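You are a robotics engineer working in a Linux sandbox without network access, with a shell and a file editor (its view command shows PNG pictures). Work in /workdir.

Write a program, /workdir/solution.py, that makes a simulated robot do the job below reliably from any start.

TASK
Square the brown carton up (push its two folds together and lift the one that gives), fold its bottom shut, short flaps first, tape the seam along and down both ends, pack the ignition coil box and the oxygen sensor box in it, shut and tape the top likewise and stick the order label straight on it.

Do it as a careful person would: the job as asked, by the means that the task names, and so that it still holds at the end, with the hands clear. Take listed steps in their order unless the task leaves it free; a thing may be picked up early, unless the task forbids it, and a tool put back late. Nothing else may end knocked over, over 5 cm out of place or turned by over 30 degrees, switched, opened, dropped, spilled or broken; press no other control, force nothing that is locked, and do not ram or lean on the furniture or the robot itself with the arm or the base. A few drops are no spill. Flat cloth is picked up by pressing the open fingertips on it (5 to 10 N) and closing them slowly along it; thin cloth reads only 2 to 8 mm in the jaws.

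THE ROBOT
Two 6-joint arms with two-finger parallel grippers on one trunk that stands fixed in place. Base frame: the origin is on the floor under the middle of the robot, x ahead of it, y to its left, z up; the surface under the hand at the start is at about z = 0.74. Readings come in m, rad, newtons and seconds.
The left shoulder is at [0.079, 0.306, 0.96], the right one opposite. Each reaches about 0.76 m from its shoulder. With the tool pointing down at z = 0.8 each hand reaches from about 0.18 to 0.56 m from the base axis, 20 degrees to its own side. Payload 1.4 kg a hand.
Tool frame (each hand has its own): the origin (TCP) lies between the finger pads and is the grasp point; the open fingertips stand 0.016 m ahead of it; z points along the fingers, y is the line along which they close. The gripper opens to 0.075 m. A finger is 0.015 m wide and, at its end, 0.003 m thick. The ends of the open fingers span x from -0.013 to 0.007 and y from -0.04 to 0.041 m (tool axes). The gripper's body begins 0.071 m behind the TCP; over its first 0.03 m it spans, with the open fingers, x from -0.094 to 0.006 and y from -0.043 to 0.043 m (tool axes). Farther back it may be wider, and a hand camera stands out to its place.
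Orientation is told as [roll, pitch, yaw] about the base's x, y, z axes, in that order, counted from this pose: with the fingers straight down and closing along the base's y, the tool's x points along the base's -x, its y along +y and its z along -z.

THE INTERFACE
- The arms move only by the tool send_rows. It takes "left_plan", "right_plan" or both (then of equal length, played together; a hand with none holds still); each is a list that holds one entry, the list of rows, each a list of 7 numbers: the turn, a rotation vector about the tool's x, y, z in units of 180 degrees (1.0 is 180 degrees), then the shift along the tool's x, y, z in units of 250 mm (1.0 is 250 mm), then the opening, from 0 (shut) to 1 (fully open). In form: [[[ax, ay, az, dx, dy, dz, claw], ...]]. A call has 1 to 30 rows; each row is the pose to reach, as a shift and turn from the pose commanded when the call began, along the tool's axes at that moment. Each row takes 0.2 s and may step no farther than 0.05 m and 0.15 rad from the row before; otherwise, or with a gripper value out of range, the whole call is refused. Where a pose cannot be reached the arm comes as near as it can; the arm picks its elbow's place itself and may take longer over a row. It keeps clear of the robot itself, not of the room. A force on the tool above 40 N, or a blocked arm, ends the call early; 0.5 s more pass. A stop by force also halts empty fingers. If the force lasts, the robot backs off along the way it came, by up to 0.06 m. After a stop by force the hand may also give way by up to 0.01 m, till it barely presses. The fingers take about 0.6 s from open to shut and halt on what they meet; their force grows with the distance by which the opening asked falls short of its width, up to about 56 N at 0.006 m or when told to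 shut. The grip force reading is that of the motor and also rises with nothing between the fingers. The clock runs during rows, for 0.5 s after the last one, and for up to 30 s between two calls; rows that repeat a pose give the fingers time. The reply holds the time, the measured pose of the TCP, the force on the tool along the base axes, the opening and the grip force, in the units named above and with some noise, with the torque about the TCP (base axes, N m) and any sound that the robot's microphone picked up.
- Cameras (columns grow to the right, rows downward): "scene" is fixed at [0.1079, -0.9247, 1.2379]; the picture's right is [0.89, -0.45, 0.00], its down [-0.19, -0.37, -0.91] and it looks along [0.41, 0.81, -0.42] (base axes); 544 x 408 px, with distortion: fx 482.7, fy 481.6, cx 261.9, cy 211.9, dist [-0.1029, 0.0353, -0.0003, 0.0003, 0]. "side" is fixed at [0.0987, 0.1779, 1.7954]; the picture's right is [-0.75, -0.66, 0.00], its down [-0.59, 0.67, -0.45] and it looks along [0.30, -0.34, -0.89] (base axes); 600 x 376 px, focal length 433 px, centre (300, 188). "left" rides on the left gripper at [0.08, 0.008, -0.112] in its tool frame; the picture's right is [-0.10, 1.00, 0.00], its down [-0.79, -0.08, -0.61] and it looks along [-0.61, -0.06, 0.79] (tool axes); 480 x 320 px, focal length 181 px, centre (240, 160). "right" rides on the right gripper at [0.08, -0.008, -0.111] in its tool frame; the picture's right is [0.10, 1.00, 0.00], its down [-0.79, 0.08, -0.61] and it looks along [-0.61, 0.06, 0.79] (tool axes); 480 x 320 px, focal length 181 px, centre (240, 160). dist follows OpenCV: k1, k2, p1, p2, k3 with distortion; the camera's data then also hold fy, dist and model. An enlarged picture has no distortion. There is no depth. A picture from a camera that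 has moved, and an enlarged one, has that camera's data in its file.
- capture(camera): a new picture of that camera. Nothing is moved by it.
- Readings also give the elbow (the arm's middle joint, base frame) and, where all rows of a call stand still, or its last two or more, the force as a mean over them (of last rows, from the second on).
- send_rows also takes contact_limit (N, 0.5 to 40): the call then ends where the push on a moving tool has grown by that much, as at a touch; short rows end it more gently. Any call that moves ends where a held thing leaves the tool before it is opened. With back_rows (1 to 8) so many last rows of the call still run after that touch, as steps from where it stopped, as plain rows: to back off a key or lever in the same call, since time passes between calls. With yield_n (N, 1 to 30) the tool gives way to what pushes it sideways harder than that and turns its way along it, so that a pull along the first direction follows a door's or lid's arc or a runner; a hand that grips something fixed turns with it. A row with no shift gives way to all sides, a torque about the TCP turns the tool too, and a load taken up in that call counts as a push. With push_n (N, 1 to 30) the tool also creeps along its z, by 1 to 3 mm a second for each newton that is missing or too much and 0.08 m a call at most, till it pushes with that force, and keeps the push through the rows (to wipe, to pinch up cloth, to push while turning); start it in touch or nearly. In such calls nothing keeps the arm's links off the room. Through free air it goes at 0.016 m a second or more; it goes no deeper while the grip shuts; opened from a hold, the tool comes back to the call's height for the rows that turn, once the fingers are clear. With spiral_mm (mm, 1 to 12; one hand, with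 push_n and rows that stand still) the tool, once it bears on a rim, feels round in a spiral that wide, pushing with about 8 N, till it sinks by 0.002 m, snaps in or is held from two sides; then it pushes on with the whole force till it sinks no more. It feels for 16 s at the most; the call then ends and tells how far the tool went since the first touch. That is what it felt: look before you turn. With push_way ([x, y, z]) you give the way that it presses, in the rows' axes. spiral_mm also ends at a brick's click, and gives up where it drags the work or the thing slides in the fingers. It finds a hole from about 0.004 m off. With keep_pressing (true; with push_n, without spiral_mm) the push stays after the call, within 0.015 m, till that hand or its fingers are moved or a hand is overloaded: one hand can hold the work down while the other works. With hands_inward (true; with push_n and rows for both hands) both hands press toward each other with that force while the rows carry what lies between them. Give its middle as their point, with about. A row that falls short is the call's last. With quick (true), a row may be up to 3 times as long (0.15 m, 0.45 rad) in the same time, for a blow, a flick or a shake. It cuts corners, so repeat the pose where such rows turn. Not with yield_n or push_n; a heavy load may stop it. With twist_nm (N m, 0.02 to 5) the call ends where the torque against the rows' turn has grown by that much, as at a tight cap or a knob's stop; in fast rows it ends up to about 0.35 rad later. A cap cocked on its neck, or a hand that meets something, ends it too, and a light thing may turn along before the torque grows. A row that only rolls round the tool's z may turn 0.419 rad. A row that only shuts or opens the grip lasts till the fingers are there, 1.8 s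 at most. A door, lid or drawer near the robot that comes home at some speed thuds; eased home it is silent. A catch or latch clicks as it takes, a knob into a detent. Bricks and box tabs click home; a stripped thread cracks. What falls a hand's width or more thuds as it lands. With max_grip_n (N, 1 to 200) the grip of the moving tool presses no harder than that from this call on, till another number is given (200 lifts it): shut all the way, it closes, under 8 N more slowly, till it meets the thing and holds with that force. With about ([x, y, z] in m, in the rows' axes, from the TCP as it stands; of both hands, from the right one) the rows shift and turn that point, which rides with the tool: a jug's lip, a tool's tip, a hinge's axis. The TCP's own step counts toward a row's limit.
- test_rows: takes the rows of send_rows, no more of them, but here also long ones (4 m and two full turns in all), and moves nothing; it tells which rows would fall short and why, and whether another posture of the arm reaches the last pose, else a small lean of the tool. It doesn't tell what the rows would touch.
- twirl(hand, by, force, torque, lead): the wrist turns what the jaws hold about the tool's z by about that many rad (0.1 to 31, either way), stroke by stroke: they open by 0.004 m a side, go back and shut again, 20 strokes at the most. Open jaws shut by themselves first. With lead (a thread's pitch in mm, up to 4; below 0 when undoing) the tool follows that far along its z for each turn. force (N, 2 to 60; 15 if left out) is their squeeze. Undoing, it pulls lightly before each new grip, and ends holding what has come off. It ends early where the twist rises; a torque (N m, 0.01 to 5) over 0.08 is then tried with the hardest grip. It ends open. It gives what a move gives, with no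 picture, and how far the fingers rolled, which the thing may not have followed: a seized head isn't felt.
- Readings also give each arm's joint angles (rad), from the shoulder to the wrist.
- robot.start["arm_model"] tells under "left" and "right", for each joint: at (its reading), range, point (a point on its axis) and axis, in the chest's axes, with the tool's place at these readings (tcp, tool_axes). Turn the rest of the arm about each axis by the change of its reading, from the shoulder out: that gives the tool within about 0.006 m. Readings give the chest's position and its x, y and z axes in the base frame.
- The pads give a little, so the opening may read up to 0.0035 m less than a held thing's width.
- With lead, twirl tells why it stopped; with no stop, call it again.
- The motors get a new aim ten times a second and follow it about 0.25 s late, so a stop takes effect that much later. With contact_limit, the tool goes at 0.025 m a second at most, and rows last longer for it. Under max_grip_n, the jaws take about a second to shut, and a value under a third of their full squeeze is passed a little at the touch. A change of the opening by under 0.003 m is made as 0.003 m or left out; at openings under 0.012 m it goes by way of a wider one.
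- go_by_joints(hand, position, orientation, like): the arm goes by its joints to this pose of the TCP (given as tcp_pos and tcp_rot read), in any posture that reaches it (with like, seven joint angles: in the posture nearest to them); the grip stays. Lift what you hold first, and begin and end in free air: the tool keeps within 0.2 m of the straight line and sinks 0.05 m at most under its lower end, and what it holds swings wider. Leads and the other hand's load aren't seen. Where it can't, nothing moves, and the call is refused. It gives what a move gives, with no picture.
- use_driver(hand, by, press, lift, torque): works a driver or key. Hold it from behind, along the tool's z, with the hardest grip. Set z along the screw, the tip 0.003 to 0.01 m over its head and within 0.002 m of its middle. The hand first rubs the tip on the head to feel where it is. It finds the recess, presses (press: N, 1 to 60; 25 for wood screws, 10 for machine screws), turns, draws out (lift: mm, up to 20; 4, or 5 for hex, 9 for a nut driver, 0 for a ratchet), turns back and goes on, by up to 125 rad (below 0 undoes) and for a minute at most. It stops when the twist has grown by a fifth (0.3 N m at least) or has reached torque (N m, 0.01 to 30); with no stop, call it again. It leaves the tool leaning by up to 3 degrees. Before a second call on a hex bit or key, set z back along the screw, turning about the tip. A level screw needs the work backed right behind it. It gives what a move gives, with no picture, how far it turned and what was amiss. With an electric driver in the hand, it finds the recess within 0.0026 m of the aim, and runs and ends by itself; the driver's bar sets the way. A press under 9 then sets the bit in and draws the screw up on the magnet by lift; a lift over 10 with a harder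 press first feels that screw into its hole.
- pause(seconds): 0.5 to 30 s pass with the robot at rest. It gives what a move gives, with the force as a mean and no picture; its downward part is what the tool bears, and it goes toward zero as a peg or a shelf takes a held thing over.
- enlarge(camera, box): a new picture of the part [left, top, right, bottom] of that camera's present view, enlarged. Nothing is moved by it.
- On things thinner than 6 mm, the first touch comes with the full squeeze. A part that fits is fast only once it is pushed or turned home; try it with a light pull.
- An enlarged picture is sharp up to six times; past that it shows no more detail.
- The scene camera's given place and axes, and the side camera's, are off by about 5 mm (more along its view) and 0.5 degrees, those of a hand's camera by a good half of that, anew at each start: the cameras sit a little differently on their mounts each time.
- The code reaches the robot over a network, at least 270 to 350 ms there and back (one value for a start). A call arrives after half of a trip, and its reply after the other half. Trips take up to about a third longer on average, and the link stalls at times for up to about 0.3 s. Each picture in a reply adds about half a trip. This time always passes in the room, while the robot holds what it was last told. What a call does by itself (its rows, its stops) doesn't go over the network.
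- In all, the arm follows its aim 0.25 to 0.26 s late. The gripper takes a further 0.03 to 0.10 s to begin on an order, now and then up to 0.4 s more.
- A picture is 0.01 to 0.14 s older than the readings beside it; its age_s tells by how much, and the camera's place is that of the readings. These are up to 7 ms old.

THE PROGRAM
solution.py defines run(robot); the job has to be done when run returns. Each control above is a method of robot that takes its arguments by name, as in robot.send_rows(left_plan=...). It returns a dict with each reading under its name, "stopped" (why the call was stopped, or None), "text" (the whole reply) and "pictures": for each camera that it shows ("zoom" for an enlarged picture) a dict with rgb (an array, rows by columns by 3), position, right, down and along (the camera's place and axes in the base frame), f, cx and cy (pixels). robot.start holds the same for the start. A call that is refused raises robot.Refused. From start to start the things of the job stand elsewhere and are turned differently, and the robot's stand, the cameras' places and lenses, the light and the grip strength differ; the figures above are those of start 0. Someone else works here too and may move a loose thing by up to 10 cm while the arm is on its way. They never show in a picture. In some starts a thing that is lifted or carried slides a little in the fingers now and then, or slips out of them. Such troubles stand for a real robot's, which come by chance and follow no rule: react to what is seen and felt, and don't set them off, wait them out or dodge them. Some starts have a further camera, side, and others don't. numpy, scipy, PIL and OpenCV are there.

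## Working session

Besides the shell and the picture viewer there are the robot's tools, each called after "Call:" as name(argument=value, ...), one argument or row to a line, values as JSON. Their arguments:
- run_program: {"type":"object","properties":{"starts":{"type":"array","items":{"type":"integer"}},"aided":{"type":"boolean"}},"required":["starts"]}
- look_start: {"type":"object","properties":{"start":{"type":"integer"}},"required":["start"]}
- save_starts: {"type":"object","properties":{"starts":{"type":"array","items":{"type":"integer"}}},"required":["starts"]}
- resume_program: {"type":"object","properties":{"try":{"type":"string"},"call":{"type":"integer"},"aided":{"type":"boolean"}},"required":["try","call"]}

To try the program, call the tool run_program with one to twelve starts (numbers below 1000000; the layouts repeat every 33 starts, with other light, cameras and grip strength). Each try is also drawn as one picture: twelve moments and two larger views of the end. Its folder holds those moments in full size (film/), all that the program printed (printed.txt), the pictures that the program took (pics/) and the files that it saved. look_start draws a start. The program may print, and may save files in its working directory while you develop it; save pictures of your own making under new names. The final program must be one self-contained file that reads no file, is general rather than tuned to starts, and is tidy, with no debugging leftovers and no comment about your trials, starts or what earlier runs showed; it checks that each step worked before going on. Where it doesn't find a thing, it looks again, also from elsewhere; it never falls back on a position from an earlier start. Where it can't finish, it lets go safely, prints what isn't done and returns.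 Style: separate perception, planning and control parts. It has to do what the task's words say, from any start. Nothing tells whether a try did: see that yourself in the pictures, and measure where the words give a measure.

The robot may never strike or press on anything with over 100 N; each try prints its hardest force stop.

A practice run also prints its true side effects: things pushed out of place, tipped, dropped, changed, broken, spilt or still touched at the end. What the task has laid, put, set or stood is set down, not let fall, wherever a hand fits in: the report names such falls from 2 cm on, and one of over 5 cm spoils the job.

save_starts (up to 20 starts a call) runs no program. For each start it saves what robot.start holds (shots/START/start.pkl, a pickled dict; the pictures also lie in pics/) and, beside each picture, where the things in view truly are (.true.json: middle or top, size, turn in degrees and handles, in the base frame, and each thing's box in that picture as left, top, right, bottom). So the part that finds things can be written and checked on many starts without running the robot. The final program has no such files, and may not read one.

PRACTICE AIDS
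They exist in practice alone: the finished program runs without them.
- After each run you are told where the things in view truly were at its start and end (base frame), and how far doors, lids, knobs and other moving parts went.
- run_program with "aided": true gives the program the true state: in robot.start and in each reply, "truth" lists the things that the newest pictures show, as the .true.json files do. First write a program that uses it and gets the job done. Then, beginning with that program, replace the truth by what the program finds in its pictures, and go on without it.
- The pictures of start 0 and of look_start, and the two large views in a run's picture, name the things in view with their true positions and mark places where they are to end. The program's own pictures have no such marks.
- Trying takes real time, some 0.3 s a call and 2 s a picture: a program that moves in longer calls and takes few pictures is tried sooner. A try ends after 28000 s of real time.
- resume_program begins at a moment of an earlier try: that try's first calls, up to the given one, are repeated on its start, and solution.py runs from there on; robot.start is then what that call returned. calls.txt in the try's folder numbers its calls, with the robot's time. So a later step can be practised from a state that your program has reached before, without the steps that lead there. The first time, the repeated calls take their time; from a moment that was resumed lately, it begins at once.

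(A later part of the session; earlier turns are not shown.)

```bash
cd /workdir && cat src/c_control.py src/d_job.py
```

```text
class Hand:
    """What is known of one arm: its last order and its last readings."""

    def __init__(self, side, start):
        self.side = side
        self.kin = Kinematics(start['arm_model'][side], vec(*start['chest position']))
        self.read(start)
        self.cmd = self.pose.copy()
        self.claw = min(1.0, self.width / 0.075)

    def read(self, reply):
        s = self.side
        if s + '_tcp_pos' not in reply:
            return
        self.pose = pose(from_rpy(reply[s + '_tcp_rot']), reply[s + '_tcp_pos'])
        self.q = np.array(reply[s + '_joint angles'])[Kinematics.USED]
        self.force = np.array(reply[s + '_ft_force'])
        self.width = reply[s + '_gripper_width']
        self.squeeze = reply[s + '_finger_force']

    load = np.zeros((0, 4))

    def balls(self):
        return np.vstack([hand_balls(max(self.width, self.claw * 0.075)), self.load])

    def within_reach(self, T):
        q, margin = self.kin.ik(T)
        if margin > 0.01:
            return T
        near = self.kin.fk(np.clip(q, self.kin.range[:, 0] + 0.01, self.kin.range[:, 1] - 0.01))
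        if gap(near, T)[0] > 0.015:
            raise RuntimeError('%s hand cannot reach %s %s' % (self.side, T[:3, 3], self.kin.ik(T)))
        return near


class Rig:
    """Turns poses into rows and keeps the hands' state."""

    def __init__(self, robot):
        self.robot = robot
        self.left, self.right = Hand('left', robot.start), Hand('right', robot.start)
        self.reply = robot.start

    def take(self, reply):
        self.reply = reply
        self.left.read(reply)
        self.right.read(reply)
        return reply

    def play(self, plans, **options):
        """plans: {hand: [(pose, claw), ...]}, one entry a row."""
        count = max(len(p) for p in plans.values())
        plans = {h: [(h.within_reach(T), claw) for T, claw in plan] for h, plan in plans.items()}
        for first in range(0, count, 30):
            args, last = {}, {}
            for hand, plan in plans.items():
                plan = (plan + [plan[-1]] * count)[first:min(first + 30, count)]
                back = inv(hand.cmd)
                rows = []
                for T, claw in plan:
                    D = back @ T
                    rows.append([float(v) for v in (*(rotvec(D[:3, :3]) / math.pi), *(D[:3, 3] / 0.25), min(1, max(0, claw)))])
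                args[hand.side + '_plan'] = [rows]
                last[hand] = plan[-1]
            reply = self.take(self.robot.send_rows(**args, **options))
            for hand, (T, claw) in last.items():
                hand.cmd, hand.claw = (hand.pose.copy() if reply['stopped'] else T.copy()), claw
            if 'approached as far as' in reply['text']:
                for hand in last:
                    hand.cmd = hand.pose.copy()
                raise RuntimeError('a row fell short')
            if reply['stopped']:
                break
        return reply

    def move(self, goals, step=0.03, turn=0.12, settle=0, **options):
        """goals: {hand: [pose or (pose, claw), ...]}; the hands pass their way points together."""
        plans = {h: [] for h in goals}
        now = {h: (h.cmd, h.claw) for h in goals}
        for i in range(max(len(g) for g in goals.values())):
            nxt = {h: g[min(i, len(g) - 1)] for h, g in goals.items()}
            nxt = {h: g if isinstance(g, tuple) else (g, now[h][1]) for h, g in nxt.items()}
            n = max(1, *(math.ceil(max(d / step, a / turn) - 1e-6) for d, a in (gap(now[h][0], nxt[h][0]) for h in goals)))
            for h in goals:
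                (A, a), (B, b) = now[h], nxt[h]
                plans[h] += [(blend(A, B, k / n), a + (b - a) * k / n) for k in range(1, n + 1)]
            now = nxt
        for h in goals:
            plans[h] += [plans[h][-1]] * settle
        return self.play(plans, **options)

    def grip(self, claws, rows=4, **options):
        return self.play({h: [(h.cmd, c)] * rows for h, c in claws.items()}, **options)

    def room(self, hand, blocks, load=None):
        """The function that tells the gaps of that arm's postures to the blocks and to the other arm."""
        other = self.left if hand is self.right else self.right
        still = arm_balls(other.kin, other.kin.ik(other.cmd)[0][None], other.balls())
        return lambda Q: clearance(hand.kin, Q, hand.balls(), blocks, still)

    def travel(self, hand, goal, blocks, then=(), **options):
        """Goes round the blocks to the goal, and on through the poses in then."""
        room = self.room(hand, blocks)
        way = route(hand.kin, hand.kin.ik(hand.cmd)[0], hand.kin.ik(hand.within_reach(goal))[0], room)
        log('      route', hand.side, np.round(room(way)[[0, -1]], 3), round(room(way)[2:-2].min(), 3))
        poses, kept = [hand.kin.fk(q) for q in way], [hand.cmd]
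        for T, after in zip(poses[1:], poses[2:]):
            d, a = gap(kept[-1], after)
            if d > 0.035 or a > 0.13:
                kept.append(T)
        return self.move({hand: kept[1:] + [goal, *then]}, step=0.035, turn=0.13, **options)
TIP = vec(0.002, 0, 0.016)


GUN_ROLL = vec(0.035, 0.0075, 0)
GUN_ROLLER = vec(0.1415, -0.0505, 0)
GUN_WEIGHT = 4.7


def push(h, T, F, at=TIP):
    return shifted(h.kin.loaded(T, (F, apply(T, at))), np.asarray(F) * 0.0004)


def gun_grasp(flip, t):
    return pose(tool_axes((math.sin(rad(t)), 0, -math.cos(rad(t))), X if flip else -X), (-0.055, -0.0125, 0))


def with_gun(h, G, g, *loads):
    return h.kin.loaded(G @ g, (Z * GUN_WEIGHT, apply(G, (0.02, 0, 0))), *loads)


def park_gun(rig, G):
    R = rig.right
    roll = apply(G, GUN_ROLL)
    Rp = rot(Z, rad(35))
    P = pose(Rp, vec(np.clip(roll[0], .42, .50), -.57, .769) - Rp @ GUN_ROLL)
    g = gun_grasp(0, 10)
    R.claw = 1
    rig.move({R: joint_path(R, eased(R, shifted(G @ g, Z * .08))) + [shifted(G @ g, -Z * .004)]})
    rig.grip({R: 0}, max_grip_n=200)
    rig.move({R: [with_gun(R, shifted(G, Z * .025), g), with_gun(R, shifted(P, Z * .025), g), shifted(P @ g, -Z * .004)]}, step=.02)
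    rig.grip({R: 1})
    rig.move({R: [eased(R, shifted(R.cmd, Z * .08))]})
    return P


def eased(h, T, want=0.08, at=(0, 0, 0)):
    """T, leaned away from the shoulder as far as is needed to reach it."""
    side = np.cross(unit((T[:3, 3] - h.kin.base) * (1, 1, 0)), Z)
    turns = [rot(side, rad(a)) @ T[:3, :3] for a in range(0, 70, 2)]
    tries = [pose(R, apply(T, at) - R @ at) for R in turns]
    return next((U for U in tries if h.kin.ik(U)[1] > want), T)


def item_grasp(flip, t):
    return pose(tool_axes((math.sin(rad(t)), 0, -math.cos(rad(t))), X if flip else -X), (0, 0, 0.006))


def move_item(rig, h, A, B, width):
    g = next(g for g in (item_grasp(f, s * t) for t in (0, 15, 30, 45) for s in (1, -1) for f in (0, 1)) if h.kin.ik(A @ g)[1] > .1)
    a = A @ g
    b = max((B @ pose(rot(Z, k * math.pi), 0) @ g for k in (0, 1)), key=lambda T: h.kin.ik(T)[1])
    h.claw = 1
    rig.move({h: joint_path(h, eased(h, shifted(a, Z * .08))) + [a]})
    rig.grip({h: 0}, max_grip_n=15); log('width', h.width)
    rig.move({h: [eased(h, shifted(a, Z * .08))]})
    rig.move({h: joint_path(h, eased(h, shifted(b, Z * .08))) + [shifted(b, Z * .004)]}); show(rig, 'put', h.side[0])
    rig.grip({h: 1})
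    rig.move({h: [eased(h, shifted(b, Z * .08))]})


def slide_carton(rig, C, W):
    L, R = rig.left, rig.right
    spot = {L: vec(-0.06, 0, 0.012), R: vec(0.19, 0, 0.012)}
    def at(h, F, dz=0):
        p = apply(F, spot[h]) + Z * dz
        out = unit((p - h.kin.base) * (1, 1, 0))
        o = tool_axes(-Z + out * max(.1, 3 * (np.linalg.norm((p - h.kin.base)[:2]) - .38)), -out)
        return pose(o, p - o @ TIP)
    L.claw = R.claw = 0
    rig.move({h: joint_path(h, at(h, C, .06)) + [at(h, C, .0)] for h in spot})
    rig.move({h: [push(h, at(h, C), -7 * Z)] for h in spot}, step=.01); show(rig, 'press')
    n = 8
    way = [blend(C, W, k / n) for k in range(n + 1)]
    rig.move({h: [push(h, at(h, F), -7 * Z + 3.5 * unit(at(h, F)[:3, 3] - at(h, E)[:3, 3])) for E, F in zip(way, way[1:])] for h in spot}, step=.008); show(rig, 'slid')
    rig.move({h: [at(h, W), at(h, W, .06)] for h in spot}, step=.015)


def square_up(rig, C, over=152):
    L, R = rig.left, rig.right
    ex, ey = C[:3, 0], C[:3, 1]
    def at(x, y, z): return apply(C, (x, y, z))
    def ori(t, f=3): return rot(ex, rad(f)) @ tool_axes(-Z * math.cos(rad(t)) + ex * math.sin(rad(t)), -ey)
    def tp(o, p, f): return pose(o, p - o @ f)
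    lead = {L: TIP - Y * .003, R: TIP + Y * .007}
    PL, PR = tp(ori(30), at(-.12, 0, .022), lead[L]), tp(ori(-45), at(.27, 0, .028), lead[R])
    L.claw, R.claw = 0, .008 / .075
    rig.move({L: joint_path(L, shifted(PL, Z * .04)) + [PL], R: joint_path(R, shifted(PR, Z * .04)) + [PR]}, max_grip_n=15)
    for h in (L, R):
        rig.move({h: [shifted(h.cmd, (0, 0, -0.04))]}, contact_limit=4); show(rig, 'down', h.side[0])
    TL, TR = shifted(L.pose, ex * .013), shifted(R.pose, -ex * .013)
    floor = {L: apply(L.pose, lead[L])[2] - .003, R: apply(R.pose, lead[R])[2] - .009}
    rig.move({L: [push(L, TL, ex * F - 3 * Z) for F in (2, 7)], R: [push(R, TR, -ex * F - 3 * Z) for F in (2, 7)]}, step=.007); show(rig, 'pinch')
    tips = {h: apply(inv(C), apply(h.pose, lead[h])) for h in (L, R)}
    log(tips[L], tips[R], floor)
    half = (tips[R][0] - tips[L][0] + .0056 - .36) / 2
    def left(t, F, back=0, up=0):
        p = at(tips[L][0] - .0028 - back, tips[L][1], 0) * (1, 1, 0) + Z * (floor[L] + .003 + up)
        return push(L, tp(ori(t), p, lead[L]), F * ex - 3 * Z * (F > 0))
    def right(th, t, radial, along, r=.15):
        c, s = math.cos(rad(th)), math.sin(rad(th))
        p = at(tips[R][0] + .0028 - .15 + r * c, tips[R][1], 0) * (1, 1, 0) + Z * (floor[R] + .004 + r * s)
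        return push(R, tp(ori(-t, 3 + th / 10), p, lead[R]), -radial * (ex * c + Z * s) + along * (Z * c - ex * s), lead[R])
    way = ((2, 22, -2), (8, 22, .8), (14, 16, 1), (22, 11, 1.2), (33, 9, 1.4), (45, 8, 1.6))
    rig.move({R: [right(th, 45, a, b) for th, a, b in way], L: [left(30 - th / 6, a * math.cos(rad(th))) for th, a, b in way]}, step=.008)
    show(rig, 'at45'); log(np.linalg.norm(apply(L.pose, lead[L]) - apply(R.pose, lead[R])))
    way = ((60, 45, 4), (75, 45, 2.5), (90, 45, 1), (103, 40, .5))
    rig.move({R: [right(th, t, 7, 1.7) for th, t, F in way], L: [left(24, F) for th, t, F in way]}, step=.008); show(rig, 'at103')
    rig.move({L: [left(24, 0, .04, .03), left(24, 0, .14, .13)]}); show(rig, 'left off')
    rig.move({R: [right(115, 33, 5, 1.8), right(127, 26, 3.5, 2), right(140, 20, 2, 2), right(over, 15, 1, 2)]}, step=.008); show(rig, 'over')
    rig.move({R: [right(th, 15, 0, 0, r) for th, r in ((135, .155), (120, .16), (105, .17), (95, .19))]}, step=.012); show(rig, 'free')


def pinch_pose(c, psi, side, al, a0, beta, flat, out=0.0):
    ey = rot(Z, psi) @ Y; ex = rot(Z, psi) @ X; inward = -side * ey
    z = math.cos(beta) * (rot(ey, al + a0) @ ex) + math.sin(beta) * inward
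    R = tool_axes(z, flat * inward)
    return pose(R, vec(*c) + side * ey * (0.105 + out) - R @ TIP)


def flap_grasp(p, psi, pitch, r=.05):
    ex = rot(Z, psi) @ X
    zt = ex * math.cos(rad(pitch)) - Z * math.sin(rad(pitch))
    return pose(tool_axes(zt, np.cross(ex, Z)), p - zt * r)


def stand_up(rig, H, psi, c, ps):
    L, R = rig.left, rig.right
    G = flap_grasp
    ex, ey = rot(Z, psi) @ X, rot(Z, psi) @ Y
    A = shifted(G(H, psi, 25), -Z * .018)
    R.claw = 1
    up = G(H + Z * .09 - ex * .02, psi, 45, .09)
    rig.move({R: joint_path(R, up) + [shifted(A, -ex * .055 + Z * .03), shifted(A, -ex * .045 + Z * .005), A]}); show(rig, 'pre', 'r')
    rig.move({R: [(G(H, psi, 15), .25)]}, step=.004, max_grip_n=200)
    rig.grip({R: 0}, rows=2); show(rig, 'grip', 'r'); log(R.width, R.squeeze)
    def at(x, y, z): return (H + ex * x + ey * y) * (1, 1, 0) + Z * (TABLE + z)
    rig.move({R: [G(at(0, .008, .19), psi, 38), G(at(.01, .016, .228), psi, 60), G(at(.02, .016, .25), psi, 78)]}, step=.012, turn=.08); show(rig, 'hang', 'r')
    e2 = rot(Z, ps) @ X
    def roll(al):
        a = rad(al + 40)
        return c - e2 * .075 - e2 * .232 * math.cos(a) + Z * .232 * math.sin(a)
    rig.move({R: [G(roll(72) + Z * .025, ps, 78)]}, step=.012, turn=.06); show(rig, 'carried', 'r')
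    left = np.cross(Z, e2)
    rig.move({R: [G(roll(al) + left * s, ps, 78) for al, s in ((74, .003), (82, .008), (90, .012))]}, step=.008); show(rig, 'down', 'r')
    rig.grip({R: .5}, rows=2)
    rig.move({R: [eased(R, shifted(R.cmd, Z * .06))]}, step=.015); show(rig, 'free', 'r')
```

```bash
cd /workdir && cat exp/dev.py exp/e14.py exp/e19.py exp/e21.py exp/e22.py
```

```text
import os, time, pickle, json
np.set_printoptions(precision=4, suppress=True, linewidth=200)
_log = open('log.txt', 'w')
def log(*a):
    print(*a, file=_log, flush=True)
_n = [0]
def keep(p, tag):
    _n[0] += 1
    name = 'v%03d_%s' % (_n[0], tag)
    cv2.imwrite(name + '.png', p['rgb'][:, :, ::-1])
    json.dump({k: (v.tolist() if hasattr(v, 'tolist') else v) for k, v in p.items() if k != 'rgb'}, open(name + '.json', 'w'))
    return p
def show(rig, tag='', hands='lr'):
    for h in (rig.left, rig.right):
        if h.side[0] in hands:
            log(tag, h.side[0], 'p', np.round(h.pose[:3,3],3), 'err', np.round(1000*(h.pose[:3,3]-h.cmd[:3,3])), 'rot', np.round(np.degrees(rotvec(h.pose[:3,:3]@h.cmd[:3,:3].T)),1), 'F', h.force, 'w', h.width, 'm %.2f'%h.kin.ik(h.cmd)[1], (rig.reply['stopped'] or '')[:90])
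_fixed = {}
def zoom(robot, cam, P, size, tag='z'):
    if cam in ('left','right'):
        p = robot.capture(camera=cam)['pictures'][cam]
    else:
        if cam not in _fixed:
            _fixed[cam] = robot.start['pictures'][cam] if cam in robot.start.get('pictures',{}) else robot.capture(camera=cam)['pictures'][cam]
        p = _fixed[cam]
    d = np.asarray(P) - p['position']; z = d @ p['along']
    u = p['f']*(d@p['right'])/z + p['cx']; v = p['f']*(d@p['down'])/z + p['cy']; r = p['f']*size/2/z
    H, W = p['rgb'].shape[:2]
    box = [int(max(0,u-r*W/H)), int(max(0,v-r)), int(min(W,u+r*W/H)), int(min(H,v+r))]
    r = robot.enlarge(camera=cam, box=box)
    note_truth(r)
    return keep(r['pictures']['zoom'], tag)
TRUTH = {}
def note_truth(r):
    t = r.get('truth')
    if t is None: return
    TRUTH['_now'] = []
    for x in (t['things'] if isinstance(t, dict) else t):
        TRUTH[x['name']] = x; TRUTH['_now'].append(x['name'])
def angles(r=None, tag=''):
    if r is not None: note_truth(r)
    s = ''
    for n in sorted(TRUTH.get('_now', [])):
        x = TRUTH[n]
        if 'now' in x: s += ' %s=%.0f' % (''.join(w[0] for w in n.split()[2:]), x['now'])
        elif n == 'brown carton': s += ' C=%s yaw %.0f tilt %s' % (x['centre'], x['yaw'], x['tilt'])
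    log(tag, '   T:', s)
def save_state(rig, name, **kw):
    pickle.dump(dict(hands={h.side: dict(h.__dict__) | {'kin': h.kin.__dict__} for h in (rig.left, rig.right)}, kw=kw), open(name + '.pkl', 'wb'))
    log('STATE', name, 'time', rig.reply.get('time_s'))
def load_state(robot, path):
    d = pickle.load(open('/workdir/runs/' + path + '.pkl', 'rb'))
    rig = Rig.__new__(Rig); rig.robot = robot; rig.reply = robot.start
    for side, hd in d['hands'].items():
        h = Hand.__new__(Hand); h.__dict__.update(hd); h.kin = Kinematics.__new__(Kinematics); h.kin.__dict__.update(hd['kin']); setattr(rig, side, h)
    return rig, d['kw']
def tip_pose(R, tip, at=(-0.003, 0, 0.016)):
    return pose(R, np.asarray(tip) - R @ np.asarray(at))
def carton_from_truth():
    a, b = TRUTH['brown carton left wall'], TRUTH['brown carton inside']
    R = rot(Z, rad(b['yaw']))
    return pose(R, vec(*(np.array(a['centre']) + R @ vec(0.030, 0, 0))[:2], 0.74))
_rec = open('rec.pkl', 'wb')
_play = Rig.play
def _play2(self, plans, **o):
    r = _play(self, plans, **o)
    pickle.dump(dict(cmd={h.side: h.cmd for h in (self.left, self.right)}, moved=[h.side for h in plans], r={k: v for k, v in r.items() if k not in ('pictures', 'text')}), _rec); _rec.flush()
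    return r
Rig.play = _play2
def brief(r=None):
    if r is not None: note_truth(r)
    s = ''
    for n in sorted(TRUTH.get('_now', [])):
        x = TRUTH[n]
        if 'now' in x and (abs(x['now']) > 0.5 and n not in ('brown carton back wall','brown carton right wall')): s += ' %s=%.0f' % (''.join(w[0] for w in n.split()[2:]), x['now'])
        elif n == 'brown carton': s += ' C=%s y%.0f t%s' % (x['centre'], x['yaw'], x['tilt'])
    return s
def angles(r=None, tag=''): log(tag, '   T:', brief(r))
def show(rig, tag='', hands='lr'):
    s = str(tag)
    for h in (rig.left, rig.right):
        if h.side[0] in hands:
            s += ' | %s %s e%s F%s' % (h.side[0], np.round(h.pose[:3,3]*1000).astype(int).tolist(), np.round(1000*(h.pose[:3,3]-h.cmd[:3,3])).astype(int).tolist(), np.round(h.force).astype(int).tolist())
    log(s.replace(', ', ' '), brief(rig.reply).replace(', ', ' '), (rig.reply['stopped'] or '')[:70])
_play3 = Rig.play
def _play4(self, plans, **o):
    n=max(len(p) for p in plans.values()); Q={h:np.array([h.kin.ik(T)[0] for T,_ in ((plans.get(h) or [(h.cmd,0)])+[(plans.get(h) or [(h.cmd,0)])[-1]]*n)[:n]]) for h in (self.left,self.right)}
    B={h:arm_balls(h.kin,Q[h],hand_balls(h.width)) for h in Q}
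    for h in plans:
        c=min((b.distance(B[h][0])-B[h][1]).min() for b in TRUNK)
        if c<.02: log('   !! trunk',h.side,round(c,3))
    (P,a),(S,b)=B.values(); c=(np.linalg.norm(P[:,:,None]-S[:,None],axis=3)-a[:,None]-b).min()
    if c<.02: log('   !! arms',round(c,3))
    try: r = _play3(self, plans, **o)
    except RuntimeError: log('   TEXT',[l for l in self.reply['text'].split('\n') if 'as far as' in l]); raise
    extra = [l for l in r['text'].split('\n') if not l.startswith(('left_','right_','chest','time_s','left joints','right joints','stopped in row','truth'))]
    if extra: log('   TEXT', str(extra)[:400])
    return r
Rig.play = _play4
def gunpose(c,phi,s,z,lam):
    w=vec(math.cos(phi),math.sin(phi),0); u=np.cross(Z,w)
    gx=-Z*math.cos(lam)-u*math.sin(lam); R=np.column_stack([gx,np.cross(-w,gx),-w])
    return pose(R,vec(*c,z)+u*s-R@vec(.1415,-.0505,0))
def gun_truth():
    t=TRUTH.get('red tape gun'); return t and (t['centre'],t['yaw'],t['tilt'])
def joint_path(h,T,n=8):
    q0=h.kin.ik(h.cmd)[0]; q1=h.kin.ik(T)[0]
    return [h.kin.fk(q0+(q1-q0)*k/n) for k in range(1,n+1)]
def thing(n):
    t=TRUTH[n]; return pose(rot(Z,rad(t['yaw'])),t['centre'])
def lying_from_truth():
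    t=TRUTH['brown carton']; return pose(rot(Z,rad(t['yaw'])),(*t['centre'][:2],0.74))
def standing_from_truth():
    a,b=TRUTH['brown carton'],TRUTH['brown carton back wall']
    psi=rad(a['yaw']+90); c=(vec(*a['centre'])+vec(*b['centre']))/2
    return pose(rot(Z,psi),(c[0],c[1],c[2]+.051))
def on_wall(h):
    t=TRUTH.get('brown carton %s wall'%h.side,TRUTH['brown carton'])
    return np.round((apply(h.pose,TIP)-t['centre'])*1000).astype(int).tolist()
def creases():
    """name -> (crease midpoint, inward normal) of the standing carton, from truth."""
    t=TRUTH['brown carton']; th=rad(TRUTH['brown carton left wall']['now'])
    cx=rot(Z,rad(t['yaw']))@X; ex=np.cross(Z,cx); c=vec(*t['centre'])+Z*.051
    d=cx*math.cos(th)+ex*math.sin(th); n=np.cross(d,Z)
    return dict(front=(c,ex),back=(c+.15*d,-ex),left=(c-.105*cx+.075*d,n),right=(c+.105*cx+.075*d,-n))
def held(H,n,a,cam,r=.045,s=.035,lean=0):
    u=Z*math.cos(rad(a))+n*math.sin(rad(a))
    return pose(tool_axes(-u-cam*math.tan(rad(lean)),cam),H+u*r+cam*s)
def flaps():
    return ' '.join('%s=%.0f'%(''.join(w[0] for w in n.split()[2:]),x['now']) for n,x in sorted(TRUTH.items()) if 'now' in x and abs(x['now'])>1.5 and n not in ('brown carton back wall','brown carton right wall'))
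def ramp(h,H,n,x,z,lam,F,s=0,yaw=0):
    c=vec(-.003-s*.707,0,.016-s*.707)
    o=tool_axes(-Z-n*math.tan(rad(lam)),rot(Z,rad(yaw))@-n)
    return push(h,eased(h,pose(o,H+n*x+Z*z-o@c),.1,c),F,c)
def arc(a,r=.075,t=.004): return r*math.sin(rad(a))-t*math.cos(rad(a)), r*math.cos(rad(a))+t*math.sin(rad(a))
def standing_frame():
    cr=creases(); c=(cr['back'][0]+cr['front'][0])/2; ex=cr['front'][1]
    return pose(np.column_stack([ex,np.cross(Z,ex),Z]),c)
def others(top=.075):
    B=[Block(thing('leaflet') if 'leaflet' in TRUTH else pose(rot(Z,rad(-89)),(.723,-.099,.873)),(-.21,-.1,-.135),(.21,.1,.135))]
    if top is not None: B.append(Block(standing_frame(),(-.08,-.115,-.18),(.08,.115,top)))
    return B
def end_grip(H,n,ey,a,ins=.03,r=.068,p=5):
    u=Z*math.cos(rad(a))+n*math.sin(rad(a))
    o=tool_axes(-ey-u*math.tan(rad(p)),-u)
    return pose(o,H+u*r+ey*(.105-ins)-o@TIP)
def twist(h,T,F,M,at):
    a=unit(np.cross(M,Z)); f=np.cross(M,a)/.2
    return shifted(h.kin.loaded(T,(F,at),(f,at+a*.1),(-f,at-a*.1)),F*.0004)
def long_flap(rig,side,W=None,W2=None):
    L=rig.left; L.claw=1
    H,n=creases()[side]; ey=np.cross(Z,n)*(1 if side=='front' else -1)
    rig.travel(L,end_grip(H,n,ey,0,-.04),others(),[end_grip(H,n,ey,0)]); show(rig,'pre','l')
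    rig.grip({L:0},rows=4,max_grip_n=200); show(rig,'grip','l'); log(L.width)
    if W is not None:
        ey=W[:3,1]; n=W[:3,0]*(1 if side=='front' else -1); H=W[:3,3]-n*.075
        rig.move({L:[end_grip(H,n,ey,0)]},step=.008); show(rig,'set','l')
    rig.move({L:[twist(L,end_grip(H,n,ey,a),-Z*(M/.15+1.5),np.cross(Z,n)*M,H+ey*.05) for a,M in ((10,.3),(20,.6),(30,.8),(45,.55),(60,.55),(70,.55),(77,.55))]},step=.008,turn=.08); show(rig,'rolled','l')
    rig.take(robot_.pause(seconds=10))
    rig.move({L:[end_grip(H,n,ey,45)]},step=.008,turn=.1); show(rig,'back','l')
    if W2 is not None:
        ey=W2[:3,1]; n=W2[:3,0]*(1 if side=='front' else -1); H=W2[:3,3]-n*.075
        rig.move({L:[end_grip(H,n,ey,45)]},step=.008,turn=.06); show(rig,'turned','l')
    rig.grip({L:.3},rows=3)
    rig.move({L:[end_grip(H,n,ey,45,-.04)]},step=.015); show(rig,'free','l')

GUN_BALLS=np.array([(.035,.0075,0,.062),(.1,-.02,0,.04),(.138,-.045,0,.033),(-.06,-.0125,0,.025),(-.1,-.0125,0,.025),(-.14,-.0125,0,.025)])
def lp(L,W,x,z,F,w=.075,y=.06):
    o=tool_axes(-Z-W[:3,1]*math.tan(rad(33)),W[:3,1])
    return push(L,pose(o,apply(W,(x,y,z))-o@TIP),F),w/.075
def take_gun(rig,G):
    R=rig.right; g=gun_grasp(1,15); R.claw=1
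    rig.travel(R,eased(R,shifted(G@g,Z*.08)),others(),[shifted(G@g,-Z*.004)]); show(rig,'gun','r')
    rig.grip({R:0},max_grip_n=200); log(R.width)
    g=inv(G)@R.pose; g[2,3]=0
    rig.move({R:[with_gun(R,shifted(G,Z*.06),g)]},step=.015)
    R.load=np.c_[apply(inv(g),GUN_BALLS[:,:3]),GUN_BALLS[:,3]]
    return g
def drop_gun(rig,G,g):
    R=rig.right
    rig.travel(R,with_gun(R,shifted(G,Z*.06),g),others(),[with_gun(R,shifted(G,Z*.01),g)]); rig.move({R:[shifted(G@g,-Z*.002)]},step=.01)
    rig.grip({R:1}); R.load=np.zeros((0,4)); rig.move({R:[eased(R,shifted(R.cmd,Z*.08))]})
def straddle(rig,W):
    L=rig.left; L.claw=1
    rig.travel(L,lp(L,W,-.005,.1,0*Z)[0],others(.06),[lp(L,W,-.005,.045,0*Z)]); show(rig,'pre','l')
    rig.move({L:[lp(L,W,-.005,z,-V*Z,w) for z,V,w in ((.038,3,.065),(.03,7,.05),(.022,11,.04),(.012,15,.033),(.004,19,.03))]},step=.008); show(rig,'shut','l')
def tape(rig,W,g,look):
    L,R=rig.left,rig.right; phi=math.atan2(W[1,0],W[0,0]); ex,ey=W[:3,0],W[:3,1]; z0=W[2,3]
    def T(s,z,lam,fu=0,fz=0):
        G=gunpose(W[:2,3],phi,s,z0+z,rad(lam)); F=ey*fu+Z*fz
        return shifted(with_gun(R,G,g,(F,apply(G,GUN_ROLLER))),F*.0004)
    def go(*ws,**k):
        rig.move({R:[T(*w) for w in ws]},step=.008,turn=.06,**k); G=R.pose@inv(g)
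        u=inv(W)[:3,:3]@G[:3,0]
        log(ws[-1],'roller',np.round(1000*apply(inv(W),apply(G,GUN_ROLLER))),'lean %.0f'%math.degrees(math.atan2(-u[1],-u[2])),R.force,brief(rig.reply)[:36])
    rig.travel(R,T(-.15,-.02,-3),others(.01),[T(-.14,-.06,-3)])
    go((-.121,-.06,-3,6)); go((-.121,-.012,-3,6))
    go((-.125,-.012,-3),(-.125,.018,0),(-.10,.02,3)); go((-.10,.014,3,0,-5))
    go((-.01,.014,5,0,-5)); look()
    o=tool_axes(-Z-ey*math.tan(rad(40))-ex*math.tan(rad(22)),ey)
    def hold(z,F): return push(L,pose(o,apply(W,(.058,-.02,z))-o@TIP),F),0
    rig.move({L:[lp(L,W,-.005,.008,0*Z,.03),lp(L,W,.0,.04,0*Z,.03),lp(L,W,.09,.04,0*Z,.0,.04),hold(.03,0*Z),hold(.002,-3*Z),hold(.002,-18*Z)]},step=.015); show(rig,'hold','l')
    go((.05,.014,25,0,-5),(.103,.014,48,0,-5)); look()
    go((.10,.02,50),(.13,.02,54),(.13,-.014,56))
    rig.move({L:[hold(.002,-18*Z+2*ey)]})
    go((.121,-.014,56,-6)); go((.121,-.06,56,-6)); look()
    go((.121,-.06,46,-6)); go((.121,-.06,38,-6)); go((.121,-.06,30,-6))
    rig.move({L:[hold(.002,-18*Z)]})
    go((.15,-.05,35),(.15,.06,30),(.05,.09,15)); 
    rig.move({L:[hold(.002,0*Z),hold(.05,0*Z),(eased(L,shifted(hold(.06,0*Z)[0],ex*.03+ey*.12)),0)]},step=.015); show(rig,'off','l')
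def box_frame():
    a,b=vec(*TRUTH['brown carton']['centre']),vec(*TRUTH['brown carton back wall']['centre'])
    ex=unit((b-a)*(1,1,0)); ex*=np.sign(ex[0]+.5*ex[1])
    return pose(np.column_stack([ex,np.cross(Z,ex),Z]),(a+b)/2+Z*.051)
def turn_box(rig,W,W2):
    L,R=rig.left,rig.right; L.claw=R.claw=0
    def at(h,F,out=0,up=0,f=0):
        s=1 if h is L else -1; ey=F[:3,1]; p=apply(F,(s*.055,s*(.112+out),-.02+up))
        o=tool_axes(-Z-s*ey*(.55 if h is L else .1),-F[:3,0] if h is L else ey)
        return push(h,eased(h,pose(o,p-o@TIP),.1,TIP),-s*ey*f)
    for h in (L,R): rig.travel(h,at(h,W,.03,.05),[Block(W,(-.08,-.11,-.18),(.08,.11,0))]+others(None),[at(h,W,.025)])
    way=[blend(W,W2,k/6) for k in range(7)]
    rig.move({h:[at(h,F,0,0,2) for F in way] for h in (L,R)},step=.008); show(rig,'turned')
    rig.move({h:[at(h,W2,.03)] for h in (L,R)},step=.01)
def flip(rig,W,look):
    L,R=rig.left,rig.right; ex,ey=W[:3,0],W[:3,1]; O=W[:3,3]*(1,1,0)+Z*TABLE
    def at(h,x,z,out=0,f=0,lift=0):
        s=1 if h is L else -1
        o=tool_axes(-s*ey*.76-Z*(.6 if h is L else .55)+ex*(.2 if h is L else .35),-ex)
        return push(h,pose(o,O+ex*x+Z*z+s*ey*(.109+out)-o@TIP),-s*ey*f+Z*lift)
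    def both(*ws,step=.008): rig.move({h:[at(h,*w) for w in ws] for h in (L,R)},step=step); show(rig,ws[-1])
    both((-.055,.17,.04),(-.055,.11,.025),step=.02)
    both((-.055,.11,0,2),(-.055,.11,0,6))
    both((-.045,.15,0,6,.5),(-.02,.195,0,6,.5)); look()
    both((.01,.17,0,6,.5),(.025,.134,0,6,0)); look()
    both((.025,.134,0,0),(.025,.134,.02),(-.01,.072,.02)); 
    both((-.01,.072,0,2),(-.01,.072,0,6))
    both((-.005,.11,0,6,.5),(0,.15,0,6,.5)); look()
    both((.01,.125,0,6,.5),(.02,.102,0,6,0)); 
    both((.02,.102,0,0),(.02,.102,.03),(.0,.2,.08),step=.012); look()
def short_flap(rig,side,yaw,hold):
    R=rig.right; R.claw=0
    H,n=creases()[side]; H=H-Z*.004+n*.002
    rig.travel(R,ramp(R,H,n,0,.125,30,0*Z,.02,yaw),others(),[ramp(R,H,n,0,.087,30,0*Z,.02,yaw)])
    rig.move({R:[ramp(R,H,n,*arc(a),lam,-V*Z+n*V*math.tan(rad(45-lam)),s,yaw) for a,lam,s,V in ((0,30,.02,7),(20,30,.02,8),(40,30,.02,8),(55,33,.02,7),(70,36,.02,6),(85,38,.02,6))]},step=.008); show(rig,'ramp','r')
    def tip(x,z,lam,V,f=0): return ramp(R,H,n,x,z,lam,-V*Z-n*f,0,yaw)
    rig.move({R:[tip(.055,.002,20,6),tip(.055,0,0,6),tip(.052,-.015,0,5),tip(.05,-.028,0,4,1)]},step=.008); show(rig,'deep','r')
    for i in range(3):
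        d=apply(R.pose,TIP)[2]-(H[2]-.037)
        if abs(d)>.002: rig.move({R:[shifted(R.cmd,-Z*d)]},step=.004); show(rig,'  %.3f'%d,'r')
    for i in range(hold//30): rig.take(robot_.pause(seconds=30))
    show(rig,'held','r')
    rig.move({R:[tip(.052,-.02,0,2),tip(.055,0,0,0),tip(.055,.035,0,0),tip(.055,.1,15,0)]},step=.008); show(rig,'  rest','r')
def run(robot):
    global robot_; robot_=robot
    rig,kw=load_state(robot,'033_start13/stood'); L,R=rig.left,rig.right
    look=lambda: zoom(robot,'side',(.42,-.15,.85),0.6)
    look()
    short_flap(rig,'right',0,30); look()
    short_flap(rig,'left',-10,30)
    look(); save_state(rig,'short')
    cr=creases(); H,n=cr['back']; cam=np.cross(Z,n); ex=-n; ey=-cam
    R.claw=1; L.claw=1
    G=lambda a,r=.05: held(H,n,a,cam,r,.08,0)
    rig.travel(R,G(15,.12),others(),[G(15,.09),G(10)]); show(rig,'pre','r')
    rig.grip({R:0},rows=4,max_grip_n=200); show(rig,'grip','r'); log(R.width)
    ex=rot(Z,rad(22))@X; ey=np.cross(Z,ex); c=vec(.40,-.15,.917); H=c+ex*.075; n=-ex; cam=-ey
    rig.move({R:[shifted(R.cmd,Z*.008),shifted(G(10),Z*.008),G(10)]},step=.008); show(rig,'set','r')
    for a in (16,23,30,40,48):
        rig.move({R:[push(R,G(a),-4*Z)]},step=.008,turn=.06); show(rig,a,'r'); log('      M',rig.reply['right_moment'])
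    look()
    def lp(x,z,F,w=.075,y=.07):
        o=tool_axes(-Z-ey*math.tan(rad(33)),ey)
        return push(L,pose(o,c+ex*x+ey*y+Z*z-o@TIP),F),w/.075
    rig.travel(L,lp(-.06,.11,0*Z)[0],others(),[lp(-.06,.062,0*Z)]); show(rig,'pre')
    for a,f in ((0,1),(15,4),(30,5),(45,4)):
        x,z=arc(a,.062)
        rig.move({L:[lp(x-.073+.0375,z,ex*f-Z*f*.8)],R:[push(R,G(48),-3*Z-ex*f*.7)]},step=.008); show(rig,a)
    rig.move({L:[lp(0,.036,-6*Z,.055)],R:[push(R,G(52),-2*Z)]},step=.008); show(rig,'straddle')
    look()
    rig.grip({R:.35},rows=3); rig.move({R:[(G(52,.11),.35),(eased(R,shifted(G(30,.16),-ey*.05)),.35)]},step=.015); show(rig,'off')
    for z,V,w in ((.025,10,.045),(.012,15,.035),(.004,20,.03),(.004,24,.03)):
        rig.move({L:[lp(0,z,-V*Z,w)]},step=.008); show(rig,V,'l')
    look(); save_state(rig,'shut')
def run(robot):
    global robot_; robot_=robot
    rig,kw=load_state(robot,'039_start13/short'); L,R=rig.left,rig.right
    look=lambda: zoom(robot,'side',(.42,-.13,.87),0.5)
    look()
    G=pose(rot(Z,rad(34)),(.471,-.592,.769)); g=take_gun(rig,G)
    look()
    W=pose(rot(Z,rad(20)),(.41,-.14,.917))
    long_flap(rig,'front',W); look()
    long_flap(rig,'back',W,pose(rot(Z,rad(52)),(.42,-.14,.917))); look()
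    W=standing_frame(); log(W[:3,3]); W=W if robot.__class__.__name__!='Mock' else pose(rot(Z,rad(52)),(.42,-.14,.917))
    straddle(rig,W); look(); W=standing_frame() if robot.__class__.__name__!='Mock' else W
    save_state(rig,'shut',g=g,W=W)
    tape(rig,W,g,look)
    drop_gun(rig,G,g); look(); zoom(robot,'scene',(.42,-.13,.87),0.4)
    save_state(rig,'taped')
def run(robot):
    global robot_; robot_=robot
    rig,kw=load_state(robot,'048_start13/turned'); L,R=rig.left,rig.right
    look=lambda: zoom(robot,'side',(.38,-.14,.85),0.45)
    look(); W=box_frame()
    ex,ey=W[:3,0],W[:3,1]; O=W[:3,3]*(1,1,0)+Z*TABLE
    def at(h,x,z,out=0,f=0,lift=0):
        s=1 if h is L else -1
        o=tool_axes(-s*ey*.8-Z*(.56 if h is L else .52)+ex*(.15 if h is L else .3),-ex)
        return push(h,pose(o,O+ex*x+Z*z+s*ey*(.109+out)-o@TIP),-s*ey*f+Z*lift)
    def both(*ws,step=.008):
        rig.move({h:[at(h,*w) for w in ws] for h in (L,R)},step=step); note_truth(rig.reply); t=TRUTH['brown carton']
        cx=rot(Z,rad(t['yaw']))@X; up=rot(-cx,rad(t['tilt']-90))@Z
        F=pose(np.column_stack([np.cross(-cx,up),-cx,up]),t['centre'])
        log(ws[-1],[np.round(1000*apply(inv(F),apply(h.pose,TIP))).astype(int).tolist() for h in (L,R)],np.round(L.force),np.round(R.force),t['centre'],t['yaw'],t['tilt'])
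    both((-.036,.17,.04),(-.036,.107,.025),step=.02)
    both((-.036,.107,0,2),(-.036,.107,0,8))
    for x,z in ((-.02,.135),(0,.155),(.01,.17),(.02,.175),(.035,.15),(.045,.125)): both((x,z,0,8,.5))
    look()
    both((.045,.125,0,0),(.045,.125,.02),(.02,.07,.02)); look()
    both((.02,.07,0,2),(.02,.07,0,8))
    for x,z in ((.025,.1),(.03,.125),(.03,.14),(.035,.15),(.04,.13),(.045,.11)): both((x,z,0,8,.5))
    look()
    both((.045,.11,0,0),(.045,.11,.03),(.0,.2,.08),step=.012); look(); save_state(rig,'flipped')
def run(robot):
    global robot_; robot_=robot
    rig,kw=load_state(robot,'048_start13/turned'); L,R=rig.left,rig.right
    zoom(robot,'side',(.40,.24,.8),0.25); zoom(robot,'scene',(.40,.24,.8),0.25)
    F=thing('order label'); ey=F[:3,1]; log(F)
    L.claw=1
    for d,z,p in ((.11,.06,40),(.09,.0,25)):
        o=tool_axes(ey*math.cos(rad(p))-Z*math.sin(rad(p)),-F[:3,0]*1)
        T=pose(o,F[:3,3]-ey*d+Z*z)
        log(L.kin.ik(T))
```

```bash
cd /workdir && cat tools/util.py tools/dry.py tools/last.sh tools/build.sh tools/plan_view.py tools/mont.py tools/lay.py; ls shots/13 shots/13/pics; nproc; free -g
```

```text
import json,glob,pickle,numpy as np,cv2,sys
sys.path.insert(0,'/workdir/tools')
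from mont import mont
def loadpic(f):
    p=json.load(open(f[:-4]+'.json'))
    for k in('position','right','down','along'): p[k]=np.array(p[k])
    p['rgb']=cv2.imread(f)[:,:,::-1].copy()
    return p
def proj(p,P):
    d=np.asarray(P,float)-p['position']
    z=d@p['along']; x=d@p['right']/z; y=d@p['down']/z
    if 'dist' in p:
        k1,k2,p1,p2,k3=p['dist']; r=x*x+y*y; g=1+k1*r+k2*r*r+k3*r**3
        x,y=x*g+2*p1*x*y+p2*(r+2*x*x),y*g+p1*(r+2*y*y)+2*p2*x*y
    u=np.stack([p['f']*x+p['cx']-0.5,p.get('fy',p['f'])*y+p['cy']-0.5],-1)
    u[z<=0.01]=-1e4
    return u
def ortho(p,z=0.74,x0=0.0,x1=1.0,y0=-0.8,y1=0.6,res=0.003):
    xs=np.arange(x1,x0,-res); ys=np.arange(y1,y0,-res)
    X,Y=np.meshgrid(xs,ys,indexing='ij')
    u=proj(p,np.stack([X,Y,np.full_like(X,z)],-1)).astype(np.float32)
    return cv2.remap(p['rgb'][:,:,::-1],u[...,0],u[...,1],cv2.INTER_LINEAR)
def truth(s):
    T={}
    for f in glob.glob(f'/workdir/shots/{s}/pics/*.true.json'):
        for t in json.load(open(f))['things']: T[t['name']]=t
    return T
def start(s): return pickle.load(open(f'/workdir/shots/{s}/start.pkl','rb'))
def recs(run):
    out=[]; f=open(f'/workdir/runs/{run}/rec.pkl','rb')
    while True:
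        try: out.append(pickle.load(f))
        except EOFError: return out
"""dry run of solution.py on a purely kinematic stand-in: dry.py START [state.pkl]"""
import sys,os,runpy,copy,traceback
sys.path.insert(0,'/workdir/tools')
from util import *
os.makedirs('/tmp/dry',exist_ok=True); os.chdir('/tmp/dry')
G=runpy.run_path('/workdir/solution.py')
class Mock:
    class Refused(Exception): pass
    def __init__(s,n,state=None):
        s.start=start(n); s.start['truth']=list(truth(n).values()); s.t=0; s.calls=0
        s.kin={h:G['Kinematics'](s.start['arm_model'][h],np.array(s.start['chest position'])) for h in('left','right')}
        s.T={h:G['pose'](G['from_rpy'](s.start[h+'_tcp_rot']),s.start[h+'_tcp_pos']) for h in s.kin}; s.w={h:0.075 for h in s.kin}
        if state:
            d=pickle.load(open('/workdir/runs/'+state+'.pkl','rb'))
            for h in s.kin: s.T[h]=d['hands'][h]['cmd'].copy(); s.w[h]=d['hands'][h]['width']
            import re
            run,name=state.split('/'); t=float(re.findall('STATE %s time (.*)'%name,open('/workdir/runs/%s/log.txt'%run).read())[-1]); T={x['name']:x for x in s.start['truth']}
            for x in recs(run):
                if x['r']['time_s']<=t+.01 and x['r'].get('truth'):
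                    tt=x['r']['truth']; T.update({y['name']:y for y in (tt['things'] if isinstance(tt,dict) else tt)})
            s.start['truth']=list(T.values())
            print('call',[l.split()[0] for l in open('/workdir/runs/%s/calls.txt'%run) if len(l.split())>1 and l.split()[1]=='%.1f'%t])
    def rep(s,stopped=None):
        r=dict(s.start); r['stopped']=stopped; r['time_s']=s.t; s.calls+=1
        for h,T in s.T.items():
            q=s.kin[h].ik(T)[0]
            r[h+'_tcp_pos']=T[:3,3].tolist(); r[h+'_tcp_rot']=G['to_rpy'](T[:3,:3]).tolist(); r[h+'_joint angles']=[q[0],q[1],0,*q[2:]]; r[h+'_gripper_width']=s.w[h]
        return r
    def send_rows(s,**k):
        for h in s.kin:
            if h+'_plan' in k:
                rows=k[h+'_plan'][0]; T0=s.T[h]; assert len(rows)<=30
                for r in rows:
                    T=T0@G['pose'](G['from_rotvec'](np.array(r[:3])*np.pi),np.array(r[3:6])*.25)
                    d,a=G['gap'](T,s.T[h]); assert d<=0.05 and a<=0.15,(d,a); assert 0<=r[6]<=1
                    if 'contact_limit' in k and G['apply'](T,(0,0,0.016))[2]<0.739: return s.rep('touch')
                    s.T[h]=T; s.w[h]=r[6]*0.075
        s.t+=0.2*len(rows)+0.9
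        return s.rep()
    def test_rows(s,**k): return s.rep()
    def pause(s,seconds): s.t+=seconds; return s.rep()
    def capture(s,camera): return s.rep()
    def enlarge(s,camera,box):
        r=s.rep(); r['pictures']={'zoom':s.start['pictures'][camera]}; return r
m=Mock(int(sys.argv[1]),sys.argv[2] if len(sys.argv)>2 else None)
try: G['run'](m); print('dry ok',m.calls,'calls',round(m.t),'s')
except Exception as e:
    tb=traceback.extract_tb(e.__traceback__); print('DRY FAIL',repr(e)); print('\n'.join(f'  {t.lineno} {t.line[:150]}' for t in tb[1:4]))
#!/bin/bash
# usage: last.sh cols width [glob]
cd /workdir; d=$(ls -d runs/* | tail -1); echo $d; cat $d/log.txt; python3 tools/mont.py view/a.png ${1:-4} ${2:-420} $d/${3:-v*}.png
#!/bin/bash
cd /workdir; cat src/*.py exp/dev.py exp/$1.py > solution.py; python3 -m py_compile solution.py
import sys; sys.path.insert(0,'/workdir/tools')
from util import *
def face(p,O,a,b,ra,rb,res=.0005,grid=.02):
    A=np.arange(*ra,res); B=np.arange(*rb,res)
    P=O+A[None,:,None]*a+B[:,None,None]*b
    u=proj(p,P).astype(np.float32)
    im=cv2.remap(p['rgb'][:,:,::-1],u[...,0],u[...,1],cv2.INTER_LINEAR).copy()
    for x in np.arange(np.ceil(ra[0]/grid),ra[1]/grid):
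        i=int((x*grid-ra[0])/res); cv2.line(im,(i,0),(i,8),(255,255,255),1); cv2.putText(im,'%d'%round(x*grid*1000),(i-10,20),0,.3,(255,255,255))
    for x in np.arange(np.ceil(rb[0]/grid),rb[1]/grid):
        i=int((x*grid-rb[0])/res); cv2.line(im,(0,i),(8,i),(255,255,255),1); cv2.putText(im,'%d'%round(x*grid*1000),(10,i+3),0,.3,(255,255,255))
    return im
import sys,cv2,numpy as np
def mont(files,out,cols=3,w=544,labels=None):
    ims=[]
    for i,f in enumerate(files):
        im=cv2.imread(f) if isinstance(f,str) else f
        im=cv2.resize(im,(w,int(round(im.shape[0]*w/im.shape[1]))),interpolation=cv2.INTER_AREA if w<im.shape[1] else cv2.INTER_CUBIC)
        lab=labels[i] if labels else (f.split('/')[-1] if isinstance(f,str) else str(i))
        cv2.putText(im,str(lab),(3,14),0,0.45,(0,0,0),3);cv2.putText(im,str(lab),(3,14),0,0.45,(0,255,255),1)
        ims.append(im)
    h=max(i.shape[0] for i in ims)
    ims=[np.pad(i,((0,h-i.shape[0]),(0,0),(0,0))) for i in ims]
    while len(ims)%cols: ims.append(np.zeros_like(ims[0]))
    cv2.imwrite(out,np.vstack([np.hstack(ims[i:i+cols]) for i in range(0,len(ims),cols)]))
if __name__=='__main__':
    mont(sys.argv[4:],sys.argv[1],int(sys.argv[2]),int(sys.argv[3]))
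import json,glob,pickle,numpy as np
for s in range(33):
    T={}
    for f in glob.glob(f'shots/{s}/pics/*.true.json'):
        for t in json.load(open(f))['things']: T[t['name']]=t
    st=pickle.load(open(f'shots/{s}/start.pkl','rb'))
    def g(n):
        t=T.get(n)
        if not t: return '-'
        c=t.get('centre',t.get('top'))
        return f"({c[0]:.2f},{c[1]:.2f},{c[2]:.3f}) {t['yaw']:.0f}"
    others=[n for n in T if not n.startswith('brown') and n not in('ignition coil box','oxygen sensor box','order label','scrap tray')]
    print(s,'C',g('brown carton inside'),T['brown carton inside']['size'],'I',g('ignition coil box'),'O',g('oxygen sensor box'),'L',g('order label'),'S',g('scrap tray'),others,'side' in st['pictures'])
shots/13:
pics
start.pkl

shots/13/pics:
000_left.json
000_left.png
000_left.true.json
000_right.json
000_right.png
000_right.true.json
000_scene.json
000_scene.png
000_scene.true.json
000_side.json
000_side.png
000_side.true.json
2
               total        used        free      shared  buff/cache   available
Mem:               3           0           3           0           0           3
Swap:              0           0           0
```

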